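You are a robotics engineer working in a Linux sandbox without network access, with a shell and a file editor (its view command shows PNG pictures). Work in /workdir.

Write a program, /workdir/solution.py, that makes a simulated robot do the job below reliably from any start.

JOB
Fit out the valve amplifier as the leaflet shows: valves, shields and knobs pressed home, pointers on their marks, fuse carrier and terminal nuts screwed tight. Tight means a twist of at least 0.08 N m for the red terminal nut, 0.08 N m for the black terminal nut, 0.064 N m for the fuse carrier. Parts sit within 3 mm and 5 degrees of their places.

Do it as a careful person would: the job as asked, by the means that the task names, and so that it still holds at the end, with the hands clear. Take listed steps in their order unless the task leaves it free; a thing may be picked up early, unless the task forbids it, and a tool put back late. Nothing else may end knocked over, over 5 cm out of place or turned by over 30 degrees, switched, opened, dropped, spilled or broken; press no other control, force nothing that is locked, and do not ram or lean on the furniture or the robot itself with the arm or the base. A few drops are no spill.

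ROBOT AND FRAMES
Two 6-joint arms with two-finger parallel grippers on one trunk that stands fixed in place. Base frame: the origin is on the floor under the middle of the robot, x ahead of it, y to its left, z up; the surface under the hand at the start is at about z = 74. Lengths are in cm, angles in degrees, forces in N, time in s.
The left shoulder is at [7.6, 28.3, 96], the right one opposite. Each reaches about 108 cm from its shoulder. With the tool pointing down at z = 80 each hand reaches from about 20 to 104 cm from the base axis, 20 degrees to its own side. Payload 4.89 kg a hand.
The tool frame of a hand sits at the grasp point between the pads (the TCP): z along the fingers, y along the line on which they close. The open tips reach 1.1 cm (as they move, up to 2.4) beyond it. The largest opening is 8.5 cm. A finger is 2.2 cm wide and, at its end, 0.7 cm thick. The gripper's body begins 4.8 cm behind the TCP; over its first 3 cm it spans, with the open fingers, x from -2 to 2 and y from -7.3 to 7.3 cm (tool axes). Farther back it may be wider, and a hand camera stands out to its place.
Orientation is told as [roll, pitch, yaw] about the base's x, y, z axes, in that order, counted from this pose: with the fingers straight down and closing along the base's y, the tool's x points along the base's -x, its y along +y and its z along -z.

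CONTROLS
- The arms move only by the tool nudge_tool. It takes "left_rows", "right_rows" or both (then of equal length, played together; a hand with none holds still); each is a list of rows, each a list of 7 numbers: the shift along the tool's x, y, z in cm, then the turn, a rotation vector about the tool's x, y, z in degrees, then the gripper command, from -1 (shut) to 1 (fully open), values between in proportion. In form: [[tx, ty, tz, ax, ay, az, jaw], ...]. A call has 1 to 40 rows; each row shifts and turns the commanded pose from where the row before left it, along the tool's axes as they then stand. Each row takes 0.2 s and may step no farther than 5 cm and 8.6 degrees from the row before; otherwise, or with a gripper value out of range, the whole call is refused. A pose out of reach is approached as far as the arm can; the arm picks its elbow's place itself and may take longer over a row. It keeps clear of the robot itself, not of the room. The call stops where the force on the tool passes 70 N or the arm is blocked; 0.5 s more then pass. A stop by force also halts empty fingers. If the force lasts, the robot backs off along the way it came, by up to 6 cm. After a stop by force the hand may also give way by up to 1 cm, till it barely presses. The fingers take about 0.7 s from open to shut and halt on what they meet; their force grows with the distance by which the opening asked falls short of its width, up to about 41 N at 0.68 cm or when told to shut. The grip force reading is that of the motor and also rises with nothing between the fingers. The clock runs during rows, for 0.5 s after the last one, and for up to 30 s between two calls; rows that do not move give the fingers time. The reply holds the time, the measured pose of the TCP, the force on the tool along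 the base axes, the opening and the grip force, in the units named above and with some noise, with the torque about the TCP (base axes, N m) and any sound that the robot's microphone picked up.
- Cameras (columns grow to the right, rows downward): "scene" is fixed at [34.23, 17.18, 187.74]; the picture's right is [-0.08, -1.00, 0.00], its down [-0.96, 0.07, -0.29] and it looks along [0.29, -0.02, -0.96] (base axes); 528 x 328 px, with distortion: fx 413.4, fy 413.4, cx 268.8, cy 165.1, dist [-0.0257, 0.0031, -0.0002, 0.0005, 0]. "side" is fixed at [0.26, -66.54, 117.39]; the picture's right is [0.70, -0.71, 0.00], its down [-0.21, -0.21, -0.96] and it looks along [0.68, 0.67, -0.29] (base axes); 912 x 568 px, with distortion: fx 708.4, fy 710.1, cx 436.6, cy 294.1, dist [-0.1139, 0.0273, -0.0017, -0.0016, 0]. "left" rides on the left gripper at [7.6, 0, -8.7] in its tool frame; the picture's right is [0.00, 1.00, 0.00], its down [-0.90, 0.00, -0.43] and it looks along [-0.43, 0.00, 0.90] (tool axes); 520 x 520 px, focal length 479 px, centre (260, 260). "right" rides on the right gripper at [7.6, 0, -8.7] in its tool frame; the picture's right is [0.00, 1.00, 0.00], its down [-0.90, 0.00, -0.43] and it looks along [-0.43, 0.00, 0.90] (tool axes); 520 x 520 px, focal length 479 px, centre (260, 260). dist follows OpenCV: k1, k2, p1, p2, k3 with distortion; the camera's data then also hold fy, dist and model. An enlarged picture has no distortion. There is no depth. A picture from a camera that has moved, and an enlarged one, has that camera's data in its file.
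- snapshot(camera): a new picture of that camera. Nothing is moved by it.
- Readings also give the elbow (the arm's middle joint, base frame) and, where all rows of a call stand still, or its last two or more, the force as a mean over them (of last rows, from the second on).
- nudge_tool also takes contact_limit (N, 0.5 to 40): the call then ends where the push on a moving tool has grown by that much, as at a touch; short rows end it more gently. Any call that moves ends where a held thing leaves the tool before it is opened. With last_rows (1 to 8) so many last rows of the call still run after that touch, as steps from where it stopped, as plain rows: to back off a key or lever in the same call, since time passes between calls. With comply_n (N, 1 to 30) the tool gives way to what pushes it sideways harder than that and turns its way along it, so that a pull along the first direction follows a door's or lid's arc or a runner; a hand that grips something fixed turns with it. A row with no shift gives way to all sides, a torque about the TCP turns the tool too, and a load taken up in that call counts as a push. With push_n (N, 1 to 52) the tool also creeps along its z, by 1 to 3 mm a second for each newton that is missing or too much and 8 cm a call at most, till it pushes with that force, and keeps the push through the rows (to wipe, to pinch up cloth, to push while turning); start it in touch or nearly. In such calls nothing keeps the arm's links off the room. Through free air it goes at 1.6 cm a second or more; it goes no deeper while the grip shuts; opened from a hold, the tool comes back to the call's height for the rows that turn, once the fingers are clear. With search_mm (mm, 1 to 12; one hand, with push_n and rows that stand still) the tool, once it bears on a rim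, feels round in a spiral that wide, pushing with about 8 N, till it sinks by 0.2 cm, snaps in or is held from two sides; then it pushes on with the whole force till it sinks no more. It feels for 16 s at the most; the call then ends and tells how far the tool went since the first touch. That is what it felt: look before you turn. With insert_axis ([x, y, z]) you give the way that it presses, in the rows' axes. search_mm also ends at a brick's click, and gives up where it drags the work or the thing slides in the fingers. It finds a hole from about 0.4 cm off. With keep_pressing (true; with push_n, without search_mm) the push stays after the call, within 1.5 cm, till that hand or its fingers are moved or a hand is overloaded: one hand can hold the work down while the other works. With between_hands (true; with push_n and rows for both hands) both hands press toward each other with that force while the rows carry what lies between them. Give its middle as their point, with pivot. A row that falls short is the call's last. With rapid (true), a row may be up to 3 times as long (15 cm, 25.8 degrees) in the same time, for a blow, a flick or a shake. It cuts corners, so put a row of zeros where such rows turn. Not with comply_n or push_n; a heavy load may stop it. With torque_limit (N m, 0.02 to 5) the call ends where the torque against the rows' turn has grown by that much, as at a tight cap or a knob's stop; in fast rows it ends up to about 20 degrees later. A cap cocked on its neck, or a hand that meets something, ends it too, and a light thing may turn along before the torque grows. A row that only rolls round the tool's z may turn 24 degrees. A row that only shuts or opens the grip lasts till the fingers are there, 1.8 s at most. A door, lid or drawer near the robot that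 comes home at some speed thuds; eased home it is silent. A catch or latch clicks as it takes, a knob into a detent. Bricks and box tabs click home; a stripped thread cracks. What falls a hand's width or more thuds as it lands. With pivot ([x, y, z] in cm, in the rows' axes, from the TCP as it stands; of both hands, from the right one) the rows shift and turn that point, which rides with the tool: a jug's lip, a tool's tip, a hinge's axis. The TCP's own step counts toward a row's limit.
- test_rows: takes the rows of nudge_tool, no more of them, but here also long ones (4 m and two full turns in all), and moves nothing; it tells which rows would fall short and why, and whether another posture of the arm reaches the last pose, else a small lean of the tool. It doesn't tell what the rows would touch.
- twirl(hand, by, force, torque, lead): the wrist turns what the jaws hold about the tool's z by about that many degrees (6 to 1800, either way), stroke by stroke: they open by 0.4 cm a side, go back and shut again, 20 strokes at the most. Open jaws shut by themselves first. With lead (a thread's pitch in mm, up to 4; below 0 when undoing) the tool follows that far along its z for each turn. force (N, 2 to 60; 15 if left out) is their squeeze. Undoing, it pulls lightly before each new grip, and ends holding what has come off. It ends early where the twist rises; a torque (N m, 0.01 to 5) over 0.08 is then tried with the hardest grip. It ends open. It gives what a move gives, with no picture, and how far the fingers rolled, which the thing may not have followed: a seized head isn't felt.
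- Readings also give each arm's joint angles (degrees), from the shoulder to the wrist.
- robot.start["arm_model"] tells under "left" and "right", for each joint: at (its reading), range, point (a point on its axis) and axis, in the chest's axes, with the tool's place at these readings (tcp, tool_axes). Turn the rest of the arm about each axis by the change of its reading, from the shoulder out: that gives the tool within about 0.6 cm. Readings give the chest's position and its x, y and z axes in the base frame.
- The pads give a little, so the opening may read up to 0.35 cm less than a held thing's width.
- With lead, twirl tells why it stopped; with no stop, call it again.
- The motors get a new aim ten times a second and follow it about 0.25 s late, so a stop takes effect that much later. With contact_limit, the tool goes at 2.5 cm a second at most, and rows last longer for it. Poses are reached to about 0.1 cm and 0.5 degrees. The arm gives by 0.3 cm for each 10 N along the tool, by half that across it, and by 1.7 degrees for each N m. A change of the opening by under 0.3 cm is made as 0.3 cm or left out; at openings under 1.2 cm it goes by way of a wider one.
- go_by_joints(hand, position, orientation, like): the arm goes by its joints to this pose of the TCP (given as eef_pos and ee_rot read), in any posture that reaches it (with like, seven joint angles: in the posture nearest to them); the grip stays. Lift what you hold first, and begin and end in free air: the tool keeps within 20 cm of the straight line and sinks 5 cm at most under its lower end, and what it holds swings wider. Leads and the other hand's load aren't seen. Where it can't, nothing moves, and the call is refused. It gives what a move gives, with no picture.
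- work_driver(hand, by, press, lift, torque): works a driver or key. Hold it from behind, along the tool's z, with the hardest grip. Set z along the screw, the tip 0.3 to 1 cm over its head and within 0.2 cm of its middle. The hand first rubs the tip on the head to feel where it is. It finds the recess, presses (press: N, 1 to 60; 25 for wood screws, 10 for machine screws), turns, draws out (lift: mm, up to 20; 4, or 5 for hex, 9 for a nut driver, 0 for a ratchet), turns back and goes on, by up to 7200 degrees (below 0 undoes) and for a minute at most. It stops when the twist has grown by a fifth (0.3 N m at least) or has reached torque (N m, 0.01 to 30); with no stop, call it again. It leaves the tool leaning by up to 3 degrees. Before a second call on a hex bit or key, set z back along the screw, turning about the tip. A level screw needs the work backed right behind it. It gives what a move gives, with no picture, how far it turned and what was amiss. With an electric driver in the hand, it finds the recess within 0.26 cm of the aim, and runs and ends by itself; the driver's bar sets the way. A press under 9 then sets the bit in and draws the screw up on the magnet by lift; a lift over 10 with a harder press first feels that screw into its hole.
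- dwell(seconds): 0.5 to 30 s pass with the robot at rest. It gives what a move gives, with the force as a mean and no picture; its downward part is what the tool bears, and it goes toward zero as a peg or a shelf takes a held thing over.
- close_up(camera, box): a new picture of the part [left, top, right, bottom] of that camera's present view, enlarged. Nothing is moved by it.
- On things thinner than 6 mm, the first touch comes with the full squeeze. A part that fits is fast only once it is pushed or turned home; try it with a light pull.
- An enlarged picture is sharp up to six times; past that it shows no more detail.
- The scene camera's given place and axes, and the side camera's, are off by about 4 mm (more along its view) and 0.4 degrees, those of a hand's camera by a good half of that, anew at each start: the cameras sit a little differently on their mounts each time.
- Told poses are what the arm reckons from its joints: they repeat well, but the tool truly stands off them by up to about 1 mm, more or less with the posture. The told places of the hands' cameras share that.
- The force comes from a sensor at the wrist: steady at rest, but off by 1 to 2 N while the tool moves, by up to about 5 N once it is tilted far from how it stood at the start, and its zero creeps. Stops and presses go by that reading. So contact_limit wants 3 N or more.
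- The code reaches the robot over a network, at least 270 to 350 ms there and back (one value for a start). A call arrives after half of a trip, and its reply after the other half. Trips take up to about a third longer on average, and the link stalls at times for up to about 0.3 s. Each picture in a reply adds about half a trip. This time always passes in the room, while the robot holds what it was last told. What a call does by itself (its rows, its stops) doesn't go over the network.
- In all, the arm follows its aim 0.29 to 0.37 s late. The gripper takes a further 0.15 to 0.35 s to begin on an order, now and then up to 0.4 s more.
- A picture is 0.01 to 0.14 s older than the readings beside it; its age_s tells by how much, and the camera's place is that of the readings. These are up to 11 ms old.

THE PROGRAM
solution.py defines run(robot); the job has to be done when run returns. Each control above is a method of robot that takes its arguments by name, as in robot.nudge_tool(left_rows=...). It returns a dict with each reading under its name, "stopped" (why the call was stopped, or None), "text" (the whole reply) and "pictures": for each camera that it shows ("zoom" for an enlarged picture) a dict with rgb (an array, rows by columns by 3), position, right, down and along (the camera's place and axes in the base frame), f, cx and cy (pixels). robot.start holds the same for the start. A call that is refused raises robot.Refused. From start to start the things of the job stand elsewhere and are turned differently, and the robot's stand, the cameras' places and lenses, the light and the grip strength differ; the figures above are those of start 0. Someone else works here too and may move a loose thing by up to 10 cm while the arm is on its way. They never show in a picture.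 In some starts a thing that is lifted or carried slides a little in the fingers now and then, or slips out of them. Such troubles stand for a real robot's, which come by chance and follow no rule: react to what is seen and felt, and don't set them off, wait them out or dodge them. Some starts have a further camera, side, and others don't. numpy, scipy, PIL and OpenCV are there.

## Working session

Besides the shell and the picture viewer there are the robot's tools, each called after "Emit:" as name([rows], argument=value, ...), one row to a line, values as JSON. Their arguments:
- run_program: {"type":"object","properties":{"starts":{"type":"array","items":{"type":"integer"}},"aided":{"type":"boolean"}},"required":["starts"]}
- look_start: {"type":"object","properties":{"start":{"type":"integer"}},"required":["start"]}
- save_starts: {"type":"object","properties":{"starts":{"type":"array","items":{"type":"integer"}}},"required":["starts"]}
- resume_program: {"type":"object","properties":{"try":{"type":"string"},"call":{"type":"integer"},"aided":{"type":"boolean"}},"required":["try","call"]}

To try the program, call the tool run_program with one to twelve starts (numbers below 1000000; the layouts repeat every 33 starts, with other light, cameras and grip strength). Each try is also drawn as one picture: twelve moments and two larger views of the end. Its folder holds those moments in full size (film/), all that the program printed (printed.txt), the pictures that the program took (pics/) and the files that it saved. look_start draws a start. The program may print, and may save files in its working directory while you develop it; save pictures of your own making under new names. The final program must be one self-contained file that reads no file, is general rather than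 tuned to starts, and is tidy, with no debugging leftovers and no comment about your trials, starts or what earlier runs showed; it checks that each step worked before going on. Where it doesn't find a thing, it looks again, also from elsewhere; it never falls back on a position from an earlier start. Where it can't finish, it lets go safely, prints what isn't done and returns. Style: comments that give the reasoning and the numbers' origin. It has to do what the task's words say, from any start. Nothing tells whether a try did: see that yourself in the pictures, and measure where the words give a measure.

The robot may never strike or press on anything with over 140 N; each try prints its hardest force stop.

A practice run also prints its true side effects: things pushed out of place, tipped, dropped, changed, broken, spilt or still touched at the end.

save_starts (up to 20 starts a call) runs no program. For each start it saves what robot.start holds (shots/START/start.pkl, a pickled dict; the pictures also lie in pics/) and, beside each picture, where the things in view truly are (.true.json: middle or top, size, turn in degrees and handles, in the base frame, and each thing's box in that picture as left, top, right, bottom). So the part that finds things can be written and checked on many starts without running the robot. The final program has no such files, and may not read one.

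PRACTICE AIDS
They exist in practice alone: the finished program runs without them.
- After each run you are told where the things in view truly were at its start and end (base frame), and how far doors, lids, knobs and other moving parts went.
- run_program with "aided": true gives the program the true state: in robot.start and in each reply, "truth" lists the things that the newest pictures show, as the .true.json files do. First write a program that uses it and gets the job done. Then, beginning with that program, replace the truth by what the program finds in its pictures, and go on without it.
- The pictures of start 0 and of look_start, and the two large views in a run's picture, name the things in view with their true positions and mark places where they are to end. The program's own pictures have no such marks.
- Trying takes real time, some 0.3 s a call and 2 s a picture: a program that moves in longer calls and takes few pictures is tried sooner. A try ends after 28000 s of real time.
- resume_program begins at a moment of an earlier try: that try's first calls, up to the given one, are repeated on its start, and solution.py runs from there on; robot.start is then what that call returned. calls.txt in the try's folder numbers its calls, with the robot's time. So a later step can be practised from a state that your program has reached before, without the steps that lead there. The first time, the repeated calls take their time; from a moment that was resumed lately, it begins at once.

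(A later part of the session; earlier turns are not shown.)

```bash
cd /workdir; cat src/30_shapes.py src/40_bench.py
```

```text
# ----------------------------------------------------------------------------
# What the things look like
# ----------------------------------------------------------------------------

# All parts and their seats are bodies of revolution, described along s, the
# height above their foot. The sizes are measured in enlarged pictures.
Section = namedtuple("Section", "s0 s1 r0 r1 material")
TINTS = ["grey", "dark", "dim", "steel", "red", "brown", "wood", "strange"]


class Shape:
    """A stack of sections, and the circles (s, r) that show as edges on it.
    Through a valve's glass show its dim anode and the mirror inside its dome."""

    def __init__(self, name, sections, circles, within=()):
        self.name = name
        self.sections = [Section(*a) for a in sections]
        pieces = self.sections + [Section(*a) for a in within]
        self.opaque = [a for a in pieces if a.material not in ("glass", "dome", "pins")]
        self.length = self.sections[-1].s1
        self.radius = max(max(a.r0, a.r1) for a in self.sections)
        self.large = self.length > 6
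        # Edge samples, about 0.45 cm apart: s, r, and the angle round the axis
        # (circles) or the slope and the side (flanks).
        self.circle_points = np.array([
            (s, r, a) for s, r in circles
            for a in np.linspace(-np.pi, np.pi, 4 * max(3, round(3.5 * r)), endpoint=False)])
        self.flank_points = np.array([
            (s0 + k * (s1 - s0), r0 + k * (r1 - r0), (r1 - r0) / (s1 - s0), side)
            for s0, s1, r0, r1, material in pieces if material not in ("pins", "dome", "dim")
            for k in middles(max(2, round((s1 - s0) / 0.45))) for side in (-1, 1)])
        # Points well inside, and the tint that any picture should have there.
        inside = [(0.8 * r0 * heading(90.0 * k + 360 * share) + (s0 + share * (s1 - s0)) * UP,
                   TINTS.index(material)) for s0, s1, r0, _, material in pieces if material in TINTS
                  for share in middles(max(2, round((s1 - s0) / 0.7))) for k in range(4)]
        self.inside, self.inside_tints = (np.array([a[k] for a in inside]) for k in (0, 1))

    def radius_at(self, s):
        for s0, s1, r0, r1, _ in self.sections:
            if s <= s1:
                break
        return r0 + (r1 - r0) * np.clip((s - s0) / (s1 - s0), 0, 1)

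    def edges(self, foot, axis, eye):
        """Points on the edges as seen from the eye, their tangents, and which
        of them the shape does not hide itself. Takes stacks of feet and axes."""
        frame = Pose(foot, axes_about(axis, eye - foot))
        away = np.maximum(dot(eye - foot, frame.R[..., 0]), 1e-3)[..., None]
        above = dot(eye - foot, axis)[..., None]

        s, r, a = self.circle_points.T
        circles = (r * np.cos(a), r * np.sin(a), s, -np.sin(a), np.cos(a), 0, True)
        # A flank is where the surface's tangent plane passes through the eye.
        s, r, slope, side = self.flank_points.T
        grazing = (r + slope * (above - s)) / away
        cos = np.clip(grazing, -1, 1)
        sin = side * np.sqrt(1 - cos * cos)
        flanks = (r * cos, r * sin, s, slope * cos, slope * sin, 1, np.abs(grazing) < 1)
        size = foot.shape[:-1] + (len(self.circle_points),)
        x, y, z, tx, ty, tz, seen = (
            np.concatenate([np.broadcast_to(a, size), np.broadcast_to(b, cos.shape)], -1)
            for a, b in zip(circles, flanks))

        dx, dz = away - x, above - z
        dz = np.where(np.abs(dz) < 1e-6, 1e-6, dz)
        for s0, s1, r0, r1, _ in self.opaque:
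            a, b = (s0 + 0.01 - z) / dz, (s1 - 0.01 - z) / dz
            enter, leave = np.maximum(np.minimum(a, b), 0), np.maximum(a, b)
            t = np.clip((y * y - x * dx) / (dx * dx + y * y), enter, leave)
            radius = r0 + (r1 - r0) * np.clip((z + t * dz - s0) / (s1 - s0), 0, 1)
            inside = np.hypot(x + t * dx, y - t * y) < radius - 0.02
            seen = seen & ~(inside & (leave > enter))
        back = np.swapaxes(frame.R, -1, -2)
        return place(frame, np.stack([x, y, z], -1)), np.stack([tx, ty, tz], -1) @ back, seen


def middles(count):
    return (np.arange(count) + 0.5) / count


POWER_SOCKET = Shape("socket", [(0, 1.2, 1.77, 1.77, "white")], [(1.2, 1.77), (1.2, 0.98)])
SMALL_SOCKET = Shape("socket", [(0, 0.9, 1.19, 1.19, "white")], [(0.9, 1.19), (0.9, 0.56)])
FUSE_HOLDER = Shape("holder", [(0, 2.2, 0.88, 0.88, "dark")], [(0, 0.88), (2.2, 0.88), (2.2, 0.29)])
POST = Shape("post", [(0, 0.75, 0.97, 0.97, "dark"), (0.75, 2.2, 0.2, 0.2, "steel")],
             [(0, 0.97), (0.75, 0.97), (2.2, 0.2)])
SHAFT = Shape("shaft", [(0, 0.3, 0.5, 0.5, "steel"), (0.3, 1.35, 0.3, 0.3, "steel"),
                        (1.35, 1.6, 0.3, 0.08, "steel")], [(1.6, 0.08)])

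POWER_VALVE = Shape(
    "power valve",
    [(0, 1.1, 0.95, 0.95, "pins"), (1.1, 3.35, 1.63, 1.63, "dark"), (3.35, 8.6, 1.45, 1.45, "glass"),
     (8.6, 9.3, 1.45, 1.05, "dome"), (9.3, 9.7, 1.05, 0.3, "dome")],
    [(1.1, 1.63), (3.35, 1.63), (3.98, 1.16), (7.62, 1.16), (8.6, 1.34)],
    [(4.1, 7.5, 0.55, 0.55, "dim"), (8.6, 9.2, 1.34, 0.98, "mirror")])
RECTIFIER = Shape(
    "rectifier valve",
    [(0, 1.1, 0.95, 0.95, "pins"), (1.1, 3.35, 1.63, 1.63, "brown"), (3.35, 6.97, 1.44, 2.09, "glass"),
     (6.97, 8.93, 2.09, 1.5, "glass"), (8.93, 9.9, 1.5, 1.5, "glass"), (9.9, 10.9, 1.5, 0.6, "dome")],
    [(1.1, 1.63), (3.35, 1.63), (3.98, 1.2), (8.52, 1.2), (9.79, 1.39)],
    [(4.1, 8.4, 0.55, 0.55, "dim"), (9.8, 10.4, 1.39, 0.92, "mirror")])
SMALL_VALVE = Shape(
    "small valve",
    [(0, 0.7, 0.55, 0.55, "pins"), (0.7, 4.5, 1.05, 1.05, "glass"), (4.5, 5.4, 1.05, 0.4, "dome")],
    [(1.0, 1.04), (1.39, 0.85), (4.3, 0.88), (5.4, 0.36)],
    [(1.5, 4.0, 0.45, 0.45, "dim"), (4.5, 5.4, 0.9, 0.36, "mirror")])
SHIELD_HOLE = 0.58
SHIELD = Shape("valve shield", [(0, 6.2, 1.385, 1.385, "steel")],
               [(0, 1.385), (0, 1.245), (6.2, 1.385), (6.2, SHIELD_HOLE)])
POINTER_HEIGHT, POINTER_HALF_WIDTH = 1.85, 0.1
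KNOB = Shape("pointer knob", [(0, 1.8, 1.235, 1.235, "dark")], [(0, 1.235), (1.77, 1.195)])
RED_NUT, BLACK_NUT = (
    Shape(name + " terminal nut", [(0, 0.4, 0.7, 0.7, material), (0.4, 1.5, 0.98, 0.98, material)],
          [(0, 0.7), (0, 0.33), (0.4, 0.98), (1.5, 0.98), (1.5, 0.33)])
    for name, material in (("red", "red"), ("black", "dark")))
FUSE_CARRIER = Shape("fuse carrier", [(0, 2.0, 0.265, 0.265, "steel"), (2.0, 3.4, 0.885, 0.885, "grey")],
                     [(0, 0.265), (2.0, 0.885), (3.4, 0.85)])


@dataclass(eq=False)
class Part:
    """A part and its pose: at its foot, z along it, and x along a knob's pointer."""
    shape: Shape
    pose: Pose
    seat: object = None  # once it is fitted

    @property
    def axis(self):
        return self.pose.R[:, 2]

    @property
    def middle(self):
        return self.pose.p + self.axis * self.shape.length / 2

    @property
    def top(self):
        return self.pose.p + self.axis * self.shape.length

    def flipped(self):
        return replace(self, pose=Pose(self.top, self.pose.R * [1, -1, -1]))

    def solids(self):
        """Cylinders; a cone is cut into slices that differ by 1.5 mm at most."""
        solids = []
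        for s0, s1, r0, r1, _ in self.shape.sections:
            cuts = np.linspace(0, 1, 2 + min(int(abs(r1 - r0) / 0.15), int((s1 - s0) / 0.6)))
            solids += [cylinder(self.pose, 0, 0, r0 + (a + b) / 2 * (r1 - r0),
                                (s0 + a * (s1 - s0), s0 + b * (s1 - s0))) for a, b in zip(cuts, cuts[1:])]
        return solids

    def spheres(self):
        """Small spheres that line its surface."""
        centres = [(min(r0, r1) - 0.25) * heading(a) + s * UP for s0, s1, r0, r1, _ in self.shape.sections
                   for s in np.linspace(s0 + 0.2, s1 - 0.2, 2 + int((s1 - s0) / 1.5))
                   for a in middles(6) * 360]
        return place(self.pose, np.array(centres)), np.full(len(centres), 0.25)
# ----------------------------------------------------------------------------
# The bench
# ----------------------------------------------------------------------------

# The table, the board with its racks and the chassis keep their places towards
# each other. They are given in the bench frame: its origin is on the table under
# the middle of the chassis, and x runs from the front of the chassis to its rear.
# The sizes are measured in the hand cameras' pictures.
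TABLE_HEIGHT = 74.0
MAT, DECK = 0.8, 6.0
TABLE = ((-48, 36), (-61.5, 61.5), (-5, 0))
BOARD = ((-20.5, 12.5), (-41, 41), (0, MAT))
GREEN_MAT = ((-20, 12), (-40.5, 40.5), (0, MAT + 0.01))
RACKS = [((3.5, 8.5), (20, 40), (MAT, 2.2)), ((3.5, 8.5), (-35, -22), (MAT, 2.2)),
         ((-5.8, -2.2), (23.5, 36), (MAT, 3.0)), ((-5.8, -2.2), (-27.5, -22.5), (MAT, 3.0))]
# The holes in the racks: x, y, the height of the rim, and the radius.
RACK_HOLES = np.array([(6, y, 2.2, 1.07) for y in (23, 30, 37, -25, -32)]
                      + [(-4, 33.5, 3.0, 0.65), (-4, -25, 3.0, 0.65), (-4, 25.5, 3.0, 0.35)])
CHASSIS = ((-10, 10), (-17, 17), (MAT, DECK))
CREAM_DECK = ((-9.8, 9.8), (-15.5, 15.5), (MAT, DECK + 0.01))
TRANSFORMERS = [((3.3, 9.3), (-1.4, 6), (DECK, 12.2)), ((3.3, 9.3), (7.5, 15), (DECK, 12.2))]

# The seats on the chassis: what each is and where it stands.
Seat = namedtuple("Seat", "name shape x y")
RED_POST = Seat("red post", POST, 6.8, -7.0)
BLACK_POST = Seat("black post", POST, 6.8, -13.0)
HOLDER = Seat("fuse holder", FUSE_HOLDER, -6.8, 14.2)
SHAFTS = [Seat(name + " shaft", SHAFT, -6.6, y)
          for name, y in (("volume", -13.2), ("treble", -7.8), ("bass", -2.4))]
PREAMPS = [Seat(name + " preamp socket", SMALL_SOCKET, -6.8, y)
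           for name, y in (("left", 8.8), ("right", 3.4))]
RECTIFIER_SOCKET = Seat("rectifier socket", POWER_SOCKET, -0.8, 13.0)
POWERS = [Seat(f"power socket {k + 1}", POWER_SOCKET, -0.8, y)
          for k, y in enumerate((6.2, 0.2, -5.8, -11.8))]
SEATS = [RED_POST, BLACK_POST, HOLDER, RECTIFIER_SOCKET] + SHAFTS + PREAMPS + POWERS

# The leaflet's steps. For each kind of part: the heights of its foot over the deck
# where it first meets its seat and where it is home, and for a threaded one the twist
# to give it, which is half as much again as the job asks for.
Step = namedtuple("Step", "shape seats rim home torque", defaults=[None])
STEPS = [Step(RED_NUT, [RED_POST], 2.2, 0.8, 0.12),
         Step(BLACK_NUT, [BLACK_POST], 2.2, 0.8, 0.12),
         Step(FUSE_CARRIER, [HOLDER], 2.2, 0.2, 0.096),
         Step(KNOB, SHAFTS, 1.6, 0.3),
         Step(SMALL_VALVE, PREAMPS, 0.9, 0.2),
         Step(SHIELD, PREAMPS, 5.6, 0.05),
         Step(RECTIFIER, [RECTIFIER_SOCKET], 1.2, 0.1),
         Step(POWER_VALVE, POWERS, 1.2, 0.1)]
THREAD_LENGTH, THREAD_PITCH = 0.65, 1.0  # in cm and in mm
KIT = [step.shape for step in STEPS for _ in step.seats]

# The leaflet is a card stand behind the chassis, whose place varies. Its frame is
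# at the middle of the front foot; the printed face leans back over a base sheet.
LEAFLET_HALF_WIDTH, LEAFLET_DEPTH, LEAFLET_SLANT, LEAFLET_LEAN = 20.8, 17.5, 30.5, 27.0

# The robot's shoulder beam and column, in the base frame.
TRUNK = box(Pose(np.zeros(3), np.eye(3)), (-20, 14), (-50, 50), (0, 100))


def within(xy, extent, margin=0.0):
    (x0, x1), (y0, y1), _ = extent
    x, y = xy[..., 0], xy[..., 1]
    return (x > x0 - margin) & (x < x1 + margin) & (y > y0 - margin) & (y < y1 + margin)


def ground_height(xy):
    """The height of what a thing would rest on, in the bench frame."""
    height = np.zeros(xy.shape[:-1])
    for extent in [BOARD, *RACKS, CHASSIS, *TRANSFORMERS]:
        height = np.where(within(xy, extent), extent[2][1], height)
    return height


def level_frame(x, y, z, yaw):
    p = np.stack(np.broadcast_arrays(x, y, z), -1).astype(float)
    return Pose(p, turn(np.asarray(yaw, float)[..., None] * UP))


def leaflet_face(frame):
    """The frame of the printed face: z runs up along it."""
    return Pose(frame.p, frame.R @ turn(LEAFLET_LEAN * Y))


class Bench:
    """Where the fixed things stand, and what is known of the loose ones."""

    def __init__(self, frame):
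        self.frame = frame
        self.leaflet = None
        self.cloths = []
        self.parts = []

    def at(self, x, y, z):
        return self.frame.p + np.stack(np.broadcast_arrays(x, y, z), -1) @ self.frame.R.T

    def local(self, points):
        return (points - self.frame.p) @ self.frame.R

    def foot_of(self, seat):
        return self.at(seat.x, seat.y, DECK)

    def home(self, step, seat):
        """The pose of a part that is home. A knob's mark is straight behind its shaft."""
        return Pose(self.at(seat.x, seat.y, DECK + step.home), self.frame.R)

    def loose(self):
        return [part for part in self.parts if part.seat is None]

    def furniture(self):
        solids = [box(self.frame, *extent, material) for material, extents in (
            ("wood", [TABLE, BOARD, *RACKS]), ("mat", [GREEN_MAT]), (None, [CHASSIS, *TRANSFORMERS]),
            ("deck", [CREAM_DECK])) for extent in extents]
        if self.leaflet is None:
            # Not measured yet: allow for wherever it may stand behind the chassis.
            foot, half_width = Pose(self.at(12.5, 0, 0), self.frame.R), LEAFLET_HALF_WIDTH + 8
        else:
            foot, half_width = self.leaflet, LEAFLET_HALF_WIDTH + 0.3
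        width = (-half_width, half_width)
        return solids + [box(leaflet_face(foot), (-0.3, 3), width, (-1, LEAFLET_SLANT + 0.5)),
                         box(foot, (0, LEAFLET_DEPTH + 0.5), width, (0, 0.2))]

    def obstacles(self, but=()):
        """Everything solid on the bench, but for some seats and parts."""
        solids = self.furniture() + [TRUNK]
        for seat in SEATS:
            if seat not in but:
                solids += [cylinder(self.frame, seat.x, seat.y, a.r0, (DECK + a.s0, DECK + a.s1))
                           for a in seat.shape.sections]
        for part in self.parts:
            if part not in but:
                solids += part.solids()
        return solids
```

```bash
cd /workdir; cat src/50_views.py src/55_colours.py src/60_finding.py
```

```text
# ----------------------------------------------------------------------------
# Pictures
# ----------------------------------------------------------------------------

RANDOM = np.random.default_rng(0)
GROUNDS = [None, "wood", "mat", "deck"]
IDENTITY = Pose(np.zeros(3), np.eye(3))


class View:
    """A picture and its camera. Colours are kept as logarithms, so that light,
    shade and the camera's colour cast only add to them."""

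    def __init__(self, picture, source, mount=IDENTITY):
        self.source, self.blockers = source, []
        self.f = picture["f"]
        self.centre = np.array([picture["cx"], picture["cy"]]) - 0.5
        rgb = np.asarray(picture["rgb"], np.float32)
        if "dist" in picture:
            lens = np.array([[self.f, 0, self.centre[0]], [0, picture["fy"], self.centre[1]], [0, 0, 1]])
            ideal = lens.copy()
            ideal[1, 1] = self.f
            rgb = cv2.undistort(rgb, lens, np.array(picture["dist"], float), None, ideal)
        self.size = np.array(rgb.shape[1::-1])
        # The offset keeps the grain of near-black pixels from counting as contrast.
        self.colour = np.log(cv2.GaussianBlur(rgb, (0, 0), 0.9) + 10)
        axes = np.array([picture["right"], picture["down"], picture["along"]], float).T
        self.told = Pose(np.array(picture["position"], float), Rotation.from_matrix(axes).as_matrix())
        self.camera = compose(self.told, mount)
        # For a hand's camera: where the tool was when the picture was taken.
        self.tool = compose(self.told, inverse(CAMERA))

    def project(self, points):
        """Pixels, and depths along the camera's axis."""
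        q = (points - self.camera.p) @ self.camera.R
        depth = np.maximum(q[..., 2], 0.1)
        return self.centre + q[..., :2] * (self.f / depth)[..., None], depth

    def frames(self, pixels, margin=2):
        return (np.abs(pixels - (self.size - 1) / 2) < (self.size - 1) / 2 - margin).all(-1)

    def expect(self, solids):
        """Works out, for every other pixel, how far off the first of these solids
        (or of the robot's own parts) is, and what it is made of."""
        u, v = np.meshgrid(*(np.arange(0, a, 2) for a in self.size))
        rays = np.dstack([(np.dstack([u, v]) - self.centre) / self.f, np.ones(u.shape)]) @ self.camera.R.T
        self.depth = np.full(u.shape, np.inf)
        self.ground = np.zeros(u.shape, int)
        for solid in self.blockers + solids:
            pixels, depth = self.project(solid.corners())
            if depth.max() > 0.1:
                (u0, v0), (u1, v1) = np.clip([pixels.min(0) / 2, pixels.max(0) / 2 + 2], 0, 999).astype(int)
                part = np.s_[v0:v1, u0:u1] if depth.min() > 0.1 else np.s_[:, :]
                entry = solid.entry(self.camera.p, rays[part])
                self.ground[part][entry < self.depth[part]] = GROUNDS.index(solid.material)
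                self.depth[part] = np.minimum(self.depth[part], entry)

    def shows(self, points):
        """Which points are in the picture and not behind what is expected there."""
        pixels, depth = self.project(points)
        u, v = np.moveaxis(np.clip(pixels / 2 + 0.5, 0, self.size // 2 - 1).astype(int), -1, 0)
        return self.frames(pixels) & (depth < self.depth[v, u] + 0.6)

    def across(self, pixels, tangents):
        """The unit normals, in the picture, of edges with these tangents."""
        t = tangents @ self.camera.R
        along = t[..., :2] - (pixels - self.centre) * (t[..., 2:] / self.f)
        return unit(np.stack([along[..., 1], -along[..., 0]], -1))


def sample(image, pixels):
    """The image at these pixels, interpolated."""
    count, width = pixels[..., 0].size, 1024
    flat = np.zeros((count + width - count % width, 2), np.float32)
    flat[:count] = pixels.reshape(-1, 2)
    values = cv2.remap(image, flat.reshape(-1, width, 2), None, cv2.INTER_LINEAR,
                       borderMode=cv2.BORDER_REPLICATE)
    return values.reshape(len(flat), -1)[:count].reshape(pixels.shape[:-1] + image.shape[2:])


def climb(score, guesses, spread, rounds=6, tries=40):
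    """Improves each guess by random steps that shrink; gives guesses and scores."""
    rows = np.arange(len(guesses))
    for k in range(rounds):
        steps = RANDOM.standard_normal((len(guesses), tries, guesses.shape[1]))
        steps[:, 0] = 0
        trials = guesses[:, None] + steps * np.array(spread) * 0.7 ** k
        scores = score(trials.reshape(-1, guesses.shape[1])).reshape(-1, tries)
        guesses, best = trials[rows, scores.argmax(1)], scores.max(1)
    return guesses, best


def grid(*ranges):
    return np.array(list(itertools.product(*ranges)), float)


def crispness(view, points, tangents, width):
    """For each point, from 0 to 1: is there an edge within `width` cm of it?"""
    pixels, depth = view.project(points)
    step = view.across(pixels, tangents) * np.maximum(width * view.f / depth, 1.2)[..., None]
    contrast = length(sample(view.colour, pixels + step) - sample(view.colour, pixels - step))
    return contrast / (contrast + 0.2)


Edges = namedtuple("Edges", "points normals offsets strengths pixel")


def find_edges(view, points, tangents, reach):
    """Looks up to `reach` cm to either side of each expected edge for the real
    one. Gives for each the direction in which it looked, how far along that the
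    edge lies, its contrast (0 where there is none) and the size of a pixel."""
    pixels, depth = view.project(points)
    normals = view.across(pixels, tangents)
    pixel = depth / view.f
    span = max(reach / np.median(pixel), 2.5)
    steps = np.arange(-np.ceil(span) - 2, np.ceil(span) + 2.1)
    line = pixels[:, None] + steps[:, None] * normals[:, None]
    # Two lines side by side: their mean has less grain, and their difference
    # tells an edge that runs the wrong way.
    aside = 1.2 * np.stack([normals[:, 1], -normals[:, 0]], -1)[:, None]
    one, other = sample(view.colour, line + aside), sample(view.colour, line - aside)
    both = one + other
    contrast = length(both[:, 2:] - both[:, :-2]) / 4
    askew = length(one - other)[:, 1:-1] / 2.4
    before, here, after = contrast[:, :-2], contrast[:, 1:-1], contrast[:, 2:]
    is_edge = (here > before) & (here >= after) & (askew[:, 1:-1] < 0.7 * here)
    steps = steps[2:-2]
    merit = is_edge * np.sqrt(here) * np.exp(-0.7 * (steps / span) ** 2)
    best = np.arange(len(points)), merit.argmax(1)
    before, here, after = before[best], here[best], after[best]
    offsets = steps[best[1]] + 0.5 * (after - before) / np.maximum(2 * here - before - after, 1e-6)
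    found = is_edge[best] & view.frames(pixels, 4)
    ahead = -dot(normals, pixels - view.centre)[:, None] / view.f
    return Edges(points, np.hstack([normals, ahead]) @ view.camera.R.T,
                 np.where(found, offsets * pixel, 0), np.where(found, here, 0), pixel)


def support(found, tolerance=0.045):
    """The share of the expected edges that are there: clear, and within about a
    pixel plus the tolerance."""
    if not found:
        return 0.0
    offsets, strengths, pixel = (np.concatenate([e[k] for e in found]) for k in (2, 3, 4))
    return float(np.mean(strengths / (strengths + 0.03) * np.exp(-offsets ** 2 / (pixel ** 2 + tolerance ** 2) / 2)))


def slopes(edges, about):
    """How each edge moves with a shift (cm) and a turn (radians) about a point."""
    return np.hstack([edges.normals, np.cross(edges.points - about, edges.normals)])


def moved(pose, twist, about):
    R = turn(np.degrees(twist[3:]))
    return Pose(about + R @ (pose.p - about) + twist[:3], R @ pose.R)


def robust_step(jacobian, edges, tolerance, drift, leeway):
    """The change of the unknowns that brings the model's edges onto the found
    ones. Edges that stay more than `tolerance` off hardly count. The unknowns
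    have drifted so far from what was expected, and have this much leeway."""
    offsets, strengths, pixel = (np.concatenate([e[k] for e in edges]) for k in (2, 3, 4))
    # A clear edge is good to about a pixel, since neighbouring samples err alike.
    trust = (strengths / (strengths + 0.03)) ** 2 / (pixel ** 2 + 0.02 ** 2)
    prior = 1 / np.asarray(leeway, float) ** 2
    step = np.zeros(len(prior))
    for scale in (2.0, 1.4, 1.0, 1.0):
        left = (offsets - jacobian @ step) / (scale * np.maximum(tolerance, pixel))
        weighted = jacobian.T * (trust / (1 + left ** 2) ** 2)
        step = np.linalg.solve(weighted @ jacobian + np.diag(prior), weighted @ offsets - prior * drift)
    return step
# ----------------------------------------------------------------------------
# Colours
# ----------------------------------------------------------------------------

# Brightness, warmth (red over blue) and greenness, all as logarithms, measured in
# the hand cameras' pictures with their cast taken out. Shade only lowers the first.
GROUND_HUES = np.array([(0, 0, 0), (0, 0.44, 0.03), (-0.57, -0.02, 0.17), (0.08, 0.19, 0)])
# Warmth and greenness of each material, and how far each scatters.
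CHROMAS = {"wood": (0.44, 0.03, 0.08, 0.035), "mat": (-0.02, 0.17, 0.06, 0.04),
           "mat's edge": (0.21, 0.1, 0.09, 0.035), "deck": (0.19, 0, 0.05, 0.025),
           "grey": (0.03, -0.035, 0.1, 0.04), "red": (1.06, -0.46, 0.25, 0.1),
           "brown": (0.72, -0.18, 0.17, 0.06)}


def hues(view):
    r, g, b = np.moveaxis(cv2.GaussianBlur(view.colour, (0, 0), 0.8)[::2, ::2], -1, 0)
    return np.dstack([(r + g + b) / 3, r - b, g - (r + b) / 2])


def colour_cast(views):
    """What one camera and the light add to all hues, from the bench's known colours."""
    return np.median(np.vstack([(hues(view) - GROUND_HUES[view.ground])[view.ground > 0][::7]
                                for view in views]), 0)


def classify(view, cast):
    """Gives the view its tints: how much each pixel looks like each of TINTS. A last
    channel tells where that means anything, which is in front of a known ground."""
    light, warmth, greenness = np.moveaxis(hues(view) - cast, -1, 0)
    odds = {name: np.exp(-((warmth - w) / dw) ** 2 / 2 - ((greenness - g) / dg) ** 2 / 2)
            for name, (w, g, dw, dg) in CHROMAS.items()}
    odds["deck"] *= view.ground == GROUNDS.index("deck")
    odds["strange"] = np.full(light.shape, np.exp(-4.5 ** 2 / 2))
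    total = sum(odds.values())
    tints = {name: a / total for name, a in odds.items()}
    tints["dark"] = tints["grey"] * np.clip(0.7 - (light + 0.3) / 0.6, 0.3, 1)
    tints["steel"] = tints["grey"] * np.clip((light + 0.9) / 0.5, 0.1, 1)
    # Glass mirrors what is round it, so an anode may be no more than darker than the ground.
    darker = np.clip((GROUND_HUES[view.ground, 0] - light - 0.25) / 0.4, 0, 0.8)
    tints["dim"] = np.maximum(tints["dark"], darker * (1 - tints["strange"]))
    known = view.ground > 0
    view.tints = np.dstack([tints[name] * known for name in TINTS] + [known]).astype(np.float32)


def tints_at(views, points):
    """The mean tints at these points over the views that show them; the last
    channel is the number of those views."""
    total = np.zeros(points.shape[:-1] + (len(TINTS) + 1,))
    for view in views:
        shown = view.shows(points)
        if shown.any():
            total[shown] += sample(view.tints, view.project(points[shown])[0] / 2)
    total[..., :-1] /= total[..., -1:] + 0.1
    return total
# ----------------------------------------------------------------------------
# Finding the bench
# ----------------------------------------------------------------------------

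def find_board(views):
    """The bench frame to about a centimetre, from the green mat's outline: the
    mat is green but for the chassis and racks, and the table round it is not.
    Gives the frame and a score from 0 to 1."""
    xy = grid(np.arange(-25, 18, 2.1), np.arange(-46, 47, 2.7))
    marks = np.column_stack([xy, ground_height(xy)])
    green = within(xy, GREEN_MAT) & (marks[:, 2] == MAT)
    weights = np.where(green, 1 / green.sum(), -1 / (~green).sum())
    greenness = []
    for view in views:
        r, g, b = np.moveaxis(view.colour, -1, 0)
        greenness.append(np.clip((np.minimum(g - r, g - b) + 0.03) / 0.12, 0, 1))

    def score(guesses):
        x, y, yaw = guesses.T
        points = place(level_frame(x, y, TABLE_HEIGHT, yaw), marks)
        seen = []
        for view, image in zip(views, greenness):
            pixels = view.project(points)[0]
            seen.append(sample(image, pixels) * view.frames(pixels))
        return np.max(seen, 0) @ weights

    guesses = grid(np.arange(50, 106, 5), np.arange(-40, 41, 5), np.arange(-36, 37, 12))
    guesses = guesses[np.argsort(-score(guesses))[:6]]
    guesses, scores = climb(score, guesses, (2.5, 2.5, 5), rounds=9)
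    x, y, yaw = guesses[scores.argmax()]
    return level_frame(x, y, TABLE_HEIGHT, yaw), scores.max()


def find_sockets(bench, views):
    """Corrects the bench frame to a few millimetres by the sockets' dark holes in
    their white rings. Gives the mean contrast between the two."""
    sockets = POWERS + PREAMPS
    circle = heading(middles(8) * 360)
    marks = np.array([[a.x, a.y, DECK + a.shape.length] + share * a.shape.radius * circle
                      for share in (0.25, 0.78) for a in sockets]).reshape(-1, 3)
    for view in views:
        view.expect(bench.furniture())
    shown = [view.shows(place(bench.frame, marks)).reshape(2, -1).all(0) for view in views]

    def score(guesses):
        x, y, yaw = guesses.T
        points = place(level_frame(x, y, TABLE_HEIGHT, yaw), marks)
        total = 0
        for view, seen in zip(views, shown):
            hole, ring = np.split(sample(view.colour[..., 1], view.project(points)[0]), 2, -1)
            total = total + np.clip(ring - hole, -0.5, 0.7) @ seen
        return total / max(np.sum(shown), 40)

    steps = np.arange(-2.8, 2.9, 0.4)
    guesses = [*bench.frame.p[:2], bearing(bench.frame.R[:, 0])] + grid(steps, steps, (-2, 0, 2))
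    guesses, scores = climb(score, guesses[np.argsort(-score(guesses))[:2]], (0.3, 0.3, 1))
    x, y, yaw = guesses[scores.argmax()]
    bench.frame = level_frame(x, y, TABLE_HEIGHT, yaw)
    return scores.max()


def straight_edge(start, end, spacing):
    """Points along a line, and their tangents."""
    start, end = np.array(start, float), np.array(end, float)
    shares = middles(max(3, round(length(end - start) / spacing)))[:, None]
    return start + shares * (end - start), np.tile(unit(end - start), (len(shares), 1))


def board_lines():
    """The outlines of the mat and of the racks' tops, in the bench frame."""
    lines = []
    for (x0, x1), (y0, y1), (_, z) in [GREEN_MAT, *RACKS]:
        corners = [(x0, y0, z), (x1, y0, z), (x1, y1, z), (x0, y1, z)]
        lines += [straight_edge(corners[k - 1], corners[k], 1.5) for k in range(4)]
    return map(np.concatenate, zip(*lines))


def bench_outlines(bench, view, seats, with_board=False):
    """The edges of these seats that the view should show: points and tangents."""
    outlines = [seat.shape.edges(bench.foot_of(seat), bench.frame.R[:, 2], view.camera.p)
                for seat in seats]
    if with_board:
        points, tangents = board_lines()
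        outlines.append((place(bench.frame, points), tangents @ bench.frame.R.T, points[:, 2] > 0))
    points, tangents, seen = map(np.concatenate, zip(*outlines))
    seen &= view.shows(points)
    return points[seen], tangents[seen]


def coarse_shift(view, points, tangents, reach):
    """The shift of the camera across its view that lays the edges best on the picture's."""
    steps = np.linspace(-reach, reach, 15)
    shifts = grid(steps, steps, [0]) @ view.camera.R.T
    return shifts[crispness(view, points - shifts[:, None], tangents, reach / 8).sum(-1).argmax()]


def calibrate(bench, views):
    """Fits the bench frame and the mounts of the hands' cameras together to the
    bench's edges. Seen from several sides they can't stand in for each other.
    Gives the mounts."""
    # The leeways are the data sheet's: the bench, each mount, each posture's own error.
    leeway = [2, 2, 0.3, 1e-4, 1e-4, 0.05] + 2 * ([0.2] * 3 + [0.004] * 3) + [0.05] * 3 * len(views)
    drift = np.zeros(len(leeway))
    for k, view in enumerate(views):
        view.expect(bench.furniture())
        points, tangents = bench_outlines(bench, view, SEATS)
        if len(points) > 100:
            drift[18 + 3 * k:21 + 3 * k] = coarse_shift(view, points, tangents, 1.1)
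    # The board's edges run in close pairs, so they join in only once the fit is near.
    for reach, with_board in ((0.25, False), (0.3, False), (0.25, False), (0.25, True),
                              (0.15, True), (0.1, True), (0.1, True)):
        mounts = {hand: moved(IDENTITY, drift[6 * k + 6:6 * k + 12], np.zeros(3))
                  for k, hand in enumerate(HANDS)}
        found, jacobian = [], []
        for k, view in enumerate(views):
            own, mount = slice(18 + 3 * k, 21 + 3 * k), 6 + 6 * HANDS.index(view.source)
            view.camera = shifted(compose(view.told, mounts[view.source]), drift[own])
            points, tangents = bench_outlines(bench, view, SEATS, with_board)
            if len(points) > (10 if with_board else 100):
                found.append(find_edges(view, points, tangents, reach))
                block = np.zeros((len(points), len(leeway)))
                block[:, :6] = slopes(found[-1], bench.frame.p)
                block[:, mount:mount + 6] = -slopes(found[-1], view.camera.p) @ np.kron(np.eye(2), view.camera.R)
                block[:, own] = -found[-1].normals
                jacobian.append(block)
        if not found:
            raise Trouble("the chassis is in none of the hands' pictures")
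        step = robust_step(np.vstack(jacobian), found, 0.5 * reach, drift, leeway)
        bench.frame = moved(bench.frame, step[:6], bench.frame.p)
        drift += step
    return mounts, support(found)


def find_leaflet(bench, views):
    """The leaflet's frame, from its base sheet's outline: bare wood shows just outside
    it in some view, and in none just inside. The views must expect no leaflet."""
    def outline(grow):
        w = LEAFLET_HALF_WIDTH + grow
        corners = [(LEAFLET_DEPTH - 4, w, 0), (-grow, w, 0), (-grow, -w, 0), (LEAFLET_DEPTH - 4, -w, 0)]
        return np.vstack([a + middles(10)[:, None] * np.subtract(b, a) for a, b in zip(corners, corners[1:])])

    marks = np.array([outline(grow) for grow in (0.3, 1.2, -0.3, -1.2)]).reshape(-1, 3)
    cells = grid(np.arange(8, 34, 0.25), np.arange(-36, 36, 0.25), [0])
    wood = np.max([tints_at([view], bench.at(*cells.T))[:, TINTS.index("wood")] for view in views], 0)
    wood = wood.reshape(104, -1).astype(np.float32)

    def score(guesses):
        x, y, yaw = guesses.T
        points = place(level_frame(x, y, 0, yaw), marks)
        outside, inside = np.split(sample(wood, (points - cells[0])[..., 1::-1] / 0.25), 2, -1)
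        return (outside - inside).mean(-1)

    guesses = grid(np.arange(12, 20), np.arange(-9, 10), np.arange(-9, 10, 3))
    guesses, scores = climb(score, guesses[np.argsort(-score(guesses))[:3]], (0.5, 0.5, 1.5))
    x, y, yaw = guesses[scores.argmax()]
    return compose(bench.frame, level_frame(x, y, 0, yaw)), scores.max()


def find_cloths(bench, views):
    """Heaps of whatever else lies on the table: the space that has a strange colour
    in all views, and slopes no more steeply than a crumpled cloth does."""
    ranges = [np.arange(*TABLE[0]), np.arange(*TABLE[1]), np.arange(0.5, 18)]
    cells = grid(*ranges).reshape(*map(len, ranges), 3)
    low = tints_at(views, bench.at(*np.moveaxis(cells[:, :, 1], -1, 0)))[..., TINTS.index("strange")]
    patches, count = ndimage.label(ndimage.binary_opening(low > 0.5, np.ones((2, 2))))
    heaps = []
    for k in range(1, count + 1):
        patch = ndimage.binary_fill_holes(patches == k)
        if patch.sum() > 20:
            filled = patch[..., None] & (ranges[2] < 1.5 + 1.6 * ndimage.distance_transform_edt(patch)[..., None])
            tints = tints_at(views, bench.at(*cells[filled].T))
            filled[filled] = (tints[:, TINTS.index("strange")] > 0.5) | (tints[:, -1] < 0.5)
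            near = ndimage.find_objects(ndimage.binary_dilation(patch, iterations=8).astype(int))[0]
            heaps.append(Heap(bench.frame, cells[near][0, 0, 0], filled[near]))
    return heaps
```

```bash
cd /workdir; cat src/65_parts.py
```

```text
# ----------------------------------------------------------------------------
# Finding the parts
# ----------------------------------------------------------------------------

LEAST_MERIT, SURE_MERIT = 0.25, 0.45


def part_edges(part, views, reach):
    found = []
    for view in views:
        points, tangents, seen = part.shape.edges(part.pose.p, part.axis, view.camera.p)
        seen = seen & view.shows(points)
        if seen.sum() > 5:
            found.append(find_edges(view, points[seen], tangents[seen], reach))
    return found


def fitted(part, views, leeway, axes=np.eye(3), reaches=(0.4, 0.3, 0.2, 0.12)):
    """The part moved onto its edges in the views, and their support. It has so much
    leeway along these axes (cm) and about them (radians)."""
    basis, drift = np.kron(np.eye(2), axes), np.zeros(6)
    for reach in reaches:
        found = part_edges(part, views, reach)
        if not found:
            return part, 0.0
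        jacobian = np.vstack([slopes(edges, part.middle) for edges in found]) @ basis
        step = robust_step(jacobian, found, reach / 2, drift, leeway)
        drift += step
        part = replace(part, pose=moved(part.pose, basis @ step, part.middle))
    return part, support(part_edges(part, views, 0.12))


def poses_of(shape, guesses):
    """Poses from rows of: the middle, and the axis at any length."""
    axes = unit(guesses[:, 3:])
    return Pose(guesses[:, :3] - axes * shape.length / 2, axes_about(axes))


def float_height(bench, shape, poses):
    """How far a part so placed is above the ground."""
    s = np.linspace(0, shape.length, 9)
    axis = poses.R[..., 2]
    points = bench.local(poses.p[:, None] + s[:, None] * axis[:, None])
    radii = np.array([shape.radius_at(a) for a in s]) * length(axis[:, None, :2])
    in_hole = (length(points[:, :1, :2] - RACK_HOLES[:, :2]) < 0.4).any(-1) & (axis[:, 2] > 0.97)
    return (points[..., 2] - radii - ground_height(points)).min(-1) + in_hole * shape.sections[0].s1


def likeness(bench, shape, poses, views):
    """How well the tints agree with a part so placed, 1 at best, less for floating or sinking."""
    tints = tints_at(views, place(poses, shape.inside))
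    agree = np.take_along_axis(tints, shape.inside_tints[None, :, None], -1)[..., 0].mean(-1)
    return agree - 0.3 * np.maximum(np.abs(float_height(bench, shape, poses)) - 0.15, 0)


def outline_score(shape, poses, views, width):
    """The share of a part's edges that have an edge of the pictures within `width`."""
    total, count = 0, 3
    for view in views:
        points, tangents, seen = (a[:, ::2] for a in shape.edges(poses.p, poses.R[..., 2], view.camera.p))
        seen = seen & view.shows(points)
        total = total + (crispness(view, points, tangents, width) * seen).sum(-1)
        count = count + seen.sum(-1)
    return total / count


def thinned(points, spacing):
    """The numbers of those points that keep this far from all earlier ones."""
    left, kept = np.arange(len(points)), []
    while len(left):
        kept.append(left[0])
        left = left[length(points[left] - points[left[0]]) > spacing]
    return np.array(kept, int)


def spots(bench, views, around=None, radius=np.inf):
    """Points just above the ground where the tints say that something is."""
    xy = grid(np.arange(*TABLE[0], 0.4), np.arange(*TABLE[1], 0.4))
    xy = xy[(length(xy[:, None] - RACK_HOLES[:, :2]) > RACK_HOLES[:, 3] + 0.5).all(-1)]
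    points = bench.at(*xy.T, ground_height(xy) + 1.1)
    if around is not None:
        points = points[length((points - around)[:, :2]) < radius]
    tints = tints_at(views, points)
    strength = np.maximum(tints[:, [TINTS.index(a) for a in ("grey", "red", "brown")]].sum(-1),
                          0.7 * tints[:, TINTS.index("dim")])
    points = points[np.argsort(-strength)[:min((strength > 0.3).sum(), 5000)]]
    return points[thinned(points, 0.7)]


def resting_guesses(bench, shape, places):
    """For each place, the ways in which a shape can stand there or lie across it."""
    axes = np.vstack([UP, -UP, heading(middles(24) * 360)])
    guesses = np.dstack(np.broadcast_arrays(*places.T[..., None], *axes.T)).reshape(-1, 6)
    guesses[:, 2] -= float_height(bench, shape, poses_of(shape, guesses))
    return guesses.reshape(len(places), len(axes), 6)


def nearest_views(views, point, count):
    """The views that show the point in most detail."""
    return sorted((view for view in views if view.shows(point)),
                  key=lambda view: length(view.camera.p - point) / view.f)[:count]


def best_fit(bench, shape, guesses, views):
    """The best fit that these guesses lead to, as (merit, part). The best guess that
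    stands, the best on its head and a few that lie each get their chance."""
    def score(rows):
        poses = poses_of(shape, rows)
        return outline_score(shape, poses, views, 0.15) + likeness(bench, shape, poses, views)

    guesses = guesses[np.argsort(-score(guesses))]
    lying = guesses[np.abs(guesses[:, 5]) < 0.5]
    guesses = np.vstack([guesses[guesses[:, 5] > 0.5][:1], guesses[guesses[:, 5] < -0.5][:1],
                         lying[thinned(lying[:, 3:], 0.45)[:4]]])
    lies = np.abs(guesses[:, None, 5:]) < 0.5
    spread = np.where(lies, [0.25, 0.25, 0.1, 0.12, 0.12, 0.01 * shape.length], [0.25, 0.25, 0.05, 0, 0, 0])
    guesses, scores = climb(score, guesses, spread, rounds=4, tries=20)
    fits = [fitted(Part(shape, Pose(*pose)), views, [0.5] * 3 + [0.3] * 3, reaches=(0.3, 0.2, 0.12))
            for pose in zip(*poses_of(shape, guesses[scores > scores.max() - 0.3]))]
    return max(((merit(bench, part, views, edges), part) for part, edges in fits), key=lambda a: a[0])


def candidates(bench, shape, views, places, count):
    """The shape fitted at the places whose tints suit it best, as (merit, part)."""
    guesses = resting_guesses(bench, shape, places)
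    scores = likeness(bench, shape, poses_of(shape, guesses.reshape(-1, 6)), views).reshape(len(places), -1)
    rankings = [(np.s_[:], scores.max(1), count)]
    if shape.large:
        # A standing valve shows little of its tints from above, so its outline counts too.
        standing = np.where(scores[:, 0] > 0.3, scores[:, 0], 0)
        if standing.any():
            poses = poses_of(shape, guesses[standing > 0, 0])
            standing[standing > 0] += 3 * outline_score(shape, poses, views, 0.35)
        rankings.append((np.s_[:1], standing, 4))
    found = []
    for ways, ranking, count in rankings:
        order = np.argsort(-ranking)
        for k in order[thinned(places[order], 0.8 + shape.radius)[:count]]:
            if ranking[k] > 0.3:
                near = (length(places - places[k]) < 1.3)[:, None] & (scores[:, ways] > scores[k, ways].max() - 0.5)
                found.append(best_fit(bench, shape, guesses[:, ways][near], nearest_views(views, places[k], 4)))
    return found


def in_racks(bench, shape, views):
    """The shape fitted in each rack hole that is made for it, as (merit, part)."""
    plug, found = shape.sections[0], []
    for x, y, z, radius in RACK_HOLES:
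        part = Part(shape, Pose(bench.at(x, y, z - plug.s1), bench.frame.R))
        if 0 < radius - plug.r0 < 0.2 and plug.s1 < shape.length - 1.2:
            near = nearest_views(views, part.middle, 4)
            part, edges = fitted(part, near, [0.1] * 3 + [0.03] * 3, reaches=(0.25, 0.15))
            found.append((merit(bench, part, near, edges), part))
    return found


def merit(bench, part, views, edges):
    """How sure it is that the part is there. The edges count most."""
    return edges * (0.4 + 0.6 * max(likeness(bench, part.shape, stack([part.pose]), views)[0], 0))


def overlap(part, solids):
    core = np.linspace(part.pose.p, part.top, 12)[1:-1]
    return min(clearance(solids, *part.spheres()), clearance(solids, core, 0.25)) < -0.45


def find_parts(bench, views, wanted, around=None, radius=np.inf):
    """Looks for these shapes wherever no known part lies. Large shapes come first,
    since a small one can pass for a piece of them. Of each size the sure finds come
    first, which leaves fewer places to try for the rest."""
    wanted, found = list(wanted), []
    places = spots(bench, views, around, radius)
    for large, least in itertools.product((True, False), (SURE_MERIT, LEAST_MERIT)):
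        taken = [solid for part in bench.parts + found for solid in part.solids()]
        places = places[clearance(taken, places[:, None], 0) > 0.2]
        options = []
        for shape in dict.fromkeys(a for a in wanted if a.large == large):
            options += in_racks(bench, shape, views)
            if len(places):
                options += candidates(bench, shape, views, places, 4 + 2 * wanted.count(shape))
        for score, part in sorted(options, key=lambda a: -a[0]):
            if score > least and part.shape in wanted and not overlap(part, taken):
                wanted.remove(part.shape)
                found.append(part)
                taken += part.solids()
    return found


def top_views(part, views):
    """The views that show the part's top face at a slant of 20 degrees or more."""
    return [view for view in views if view.shows(part.top) and angle(view.camera.p - part.top, part.axis) < 70]


def read_pointer(knob, views):
    """The knob with its x along its pointer, a bright bar on its top, and how
    clearly that shows, from 0 to 1."""
    rolls = knob.pose.R @ turn(np.arange(0, 360, 4)[:, None] * UP)
    marks = grid(np.linspace(0.25, 1.05, 6), (0, -0.25, 0.25), [POINTER_HEIGHT])
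    contrast = 0
    for view in views:
        pixels = view.project(place(Pose(knob.pose.p, rolls), marks))[0]
        light = sample(view.colour, pixels).mean(-1).reshape(len(rolls), -1, 3)
        contrast = contrast + np.clip((light[..., 0] - light[..., 1:].max(-1)) / 0.4, 0, 1).mean(-1) / len(views)
    R = rolls[contrast.argmax()]
    # The bar's long edges give its direction. Its offset is left free, so that a
    # small error in the knob's place does not pass for a turn.
    marks = grid(np.linspace(0.25, 1.15, 16), (-POINTER_HALF_WIDTH, POINTER_HALF_WIDTH), [POINTER_HEIGHT])
    for _ in range(3):
        turns = []
        for view in views:
            points = place(Pose(knob.pose.p, R), marks)
            edges = find_edges(view, points, np.tile(R[:, 0], (len(marks), 1)), 0.09)
            terms = np.column_stack([marks[:, 0], marks[:, 1] > 0, marks[:, 1] < 0])
            jacobian = dot(edges.normals, R[:, 1])[:, None] * terms
            turns.append(robust_step(jacobian, [edges], 0.03, np.zeros(3), [1, 0.3, 0.3])[0])
        R = R @ turn(np.degrees(np.mean(turns)) * UP)
    return replace(knob, pose=Pose(knob.pose.p, R)), contrast.max()


def top_mark(part, views):
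    """How clearly what marks a knob's or a shield's top shows there; a half if it can't be seen."""
    views = top_views(part, views)
    if not views or part.shape not in (KNOB, SHIELD):
        return 0.5
    if part.shape is KNOB:
        return read_pointer(part, views)[1]
    rim = heading(middles(24) * 360) @ part.pose.R.T
    return support([find_edges(view, part.top + SHIELD_HOLE * rim, np.cross(part.axis, rim), 0.15)
                    for view in views], 0.07)


def measured(bench, part, views):
    """The part as close views show it, and its merit. From afar a stubby part may
    have been taken to lie any way round, and a shield's ends look alike."""
    options = [fitted(part, views, [0.5] * 3 + [0.3] * 3)[0]]
    if not part.shape.large:
        guesses = resting_guesses(bench, part.shape, part.middle[None])[0]
        options.append(best_fit(bench, part.shape, guesses, views)[1])
    rated = []
    for guess in options + [a.flipped() for a in options]:
        guess, edges = fitted(guess, views, [0.3] * 3 + [0.2] * 3, reaches=(0.3, 0.2, 0.12))
        score = merit(bench, guess, views, edges)
        rated.append((score + 0.5 * top_mark(guess, views), score, guess))
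    _, score, part = max(rated, key=lambda a: a[0])
    if angle(part.axis, UP) < 4:
        # It stands on its foot, so it is as upright as the bench is level.
        part = replace(part, pose=moved(part.pose, np.append([0, 0, 0], np.cross(part.axis, UP)), part.middle))
    if part.shape is KNOB and top_views(part, views):
        part = read_pointer(part, top_views(part, views))[0]
    return part, score
```

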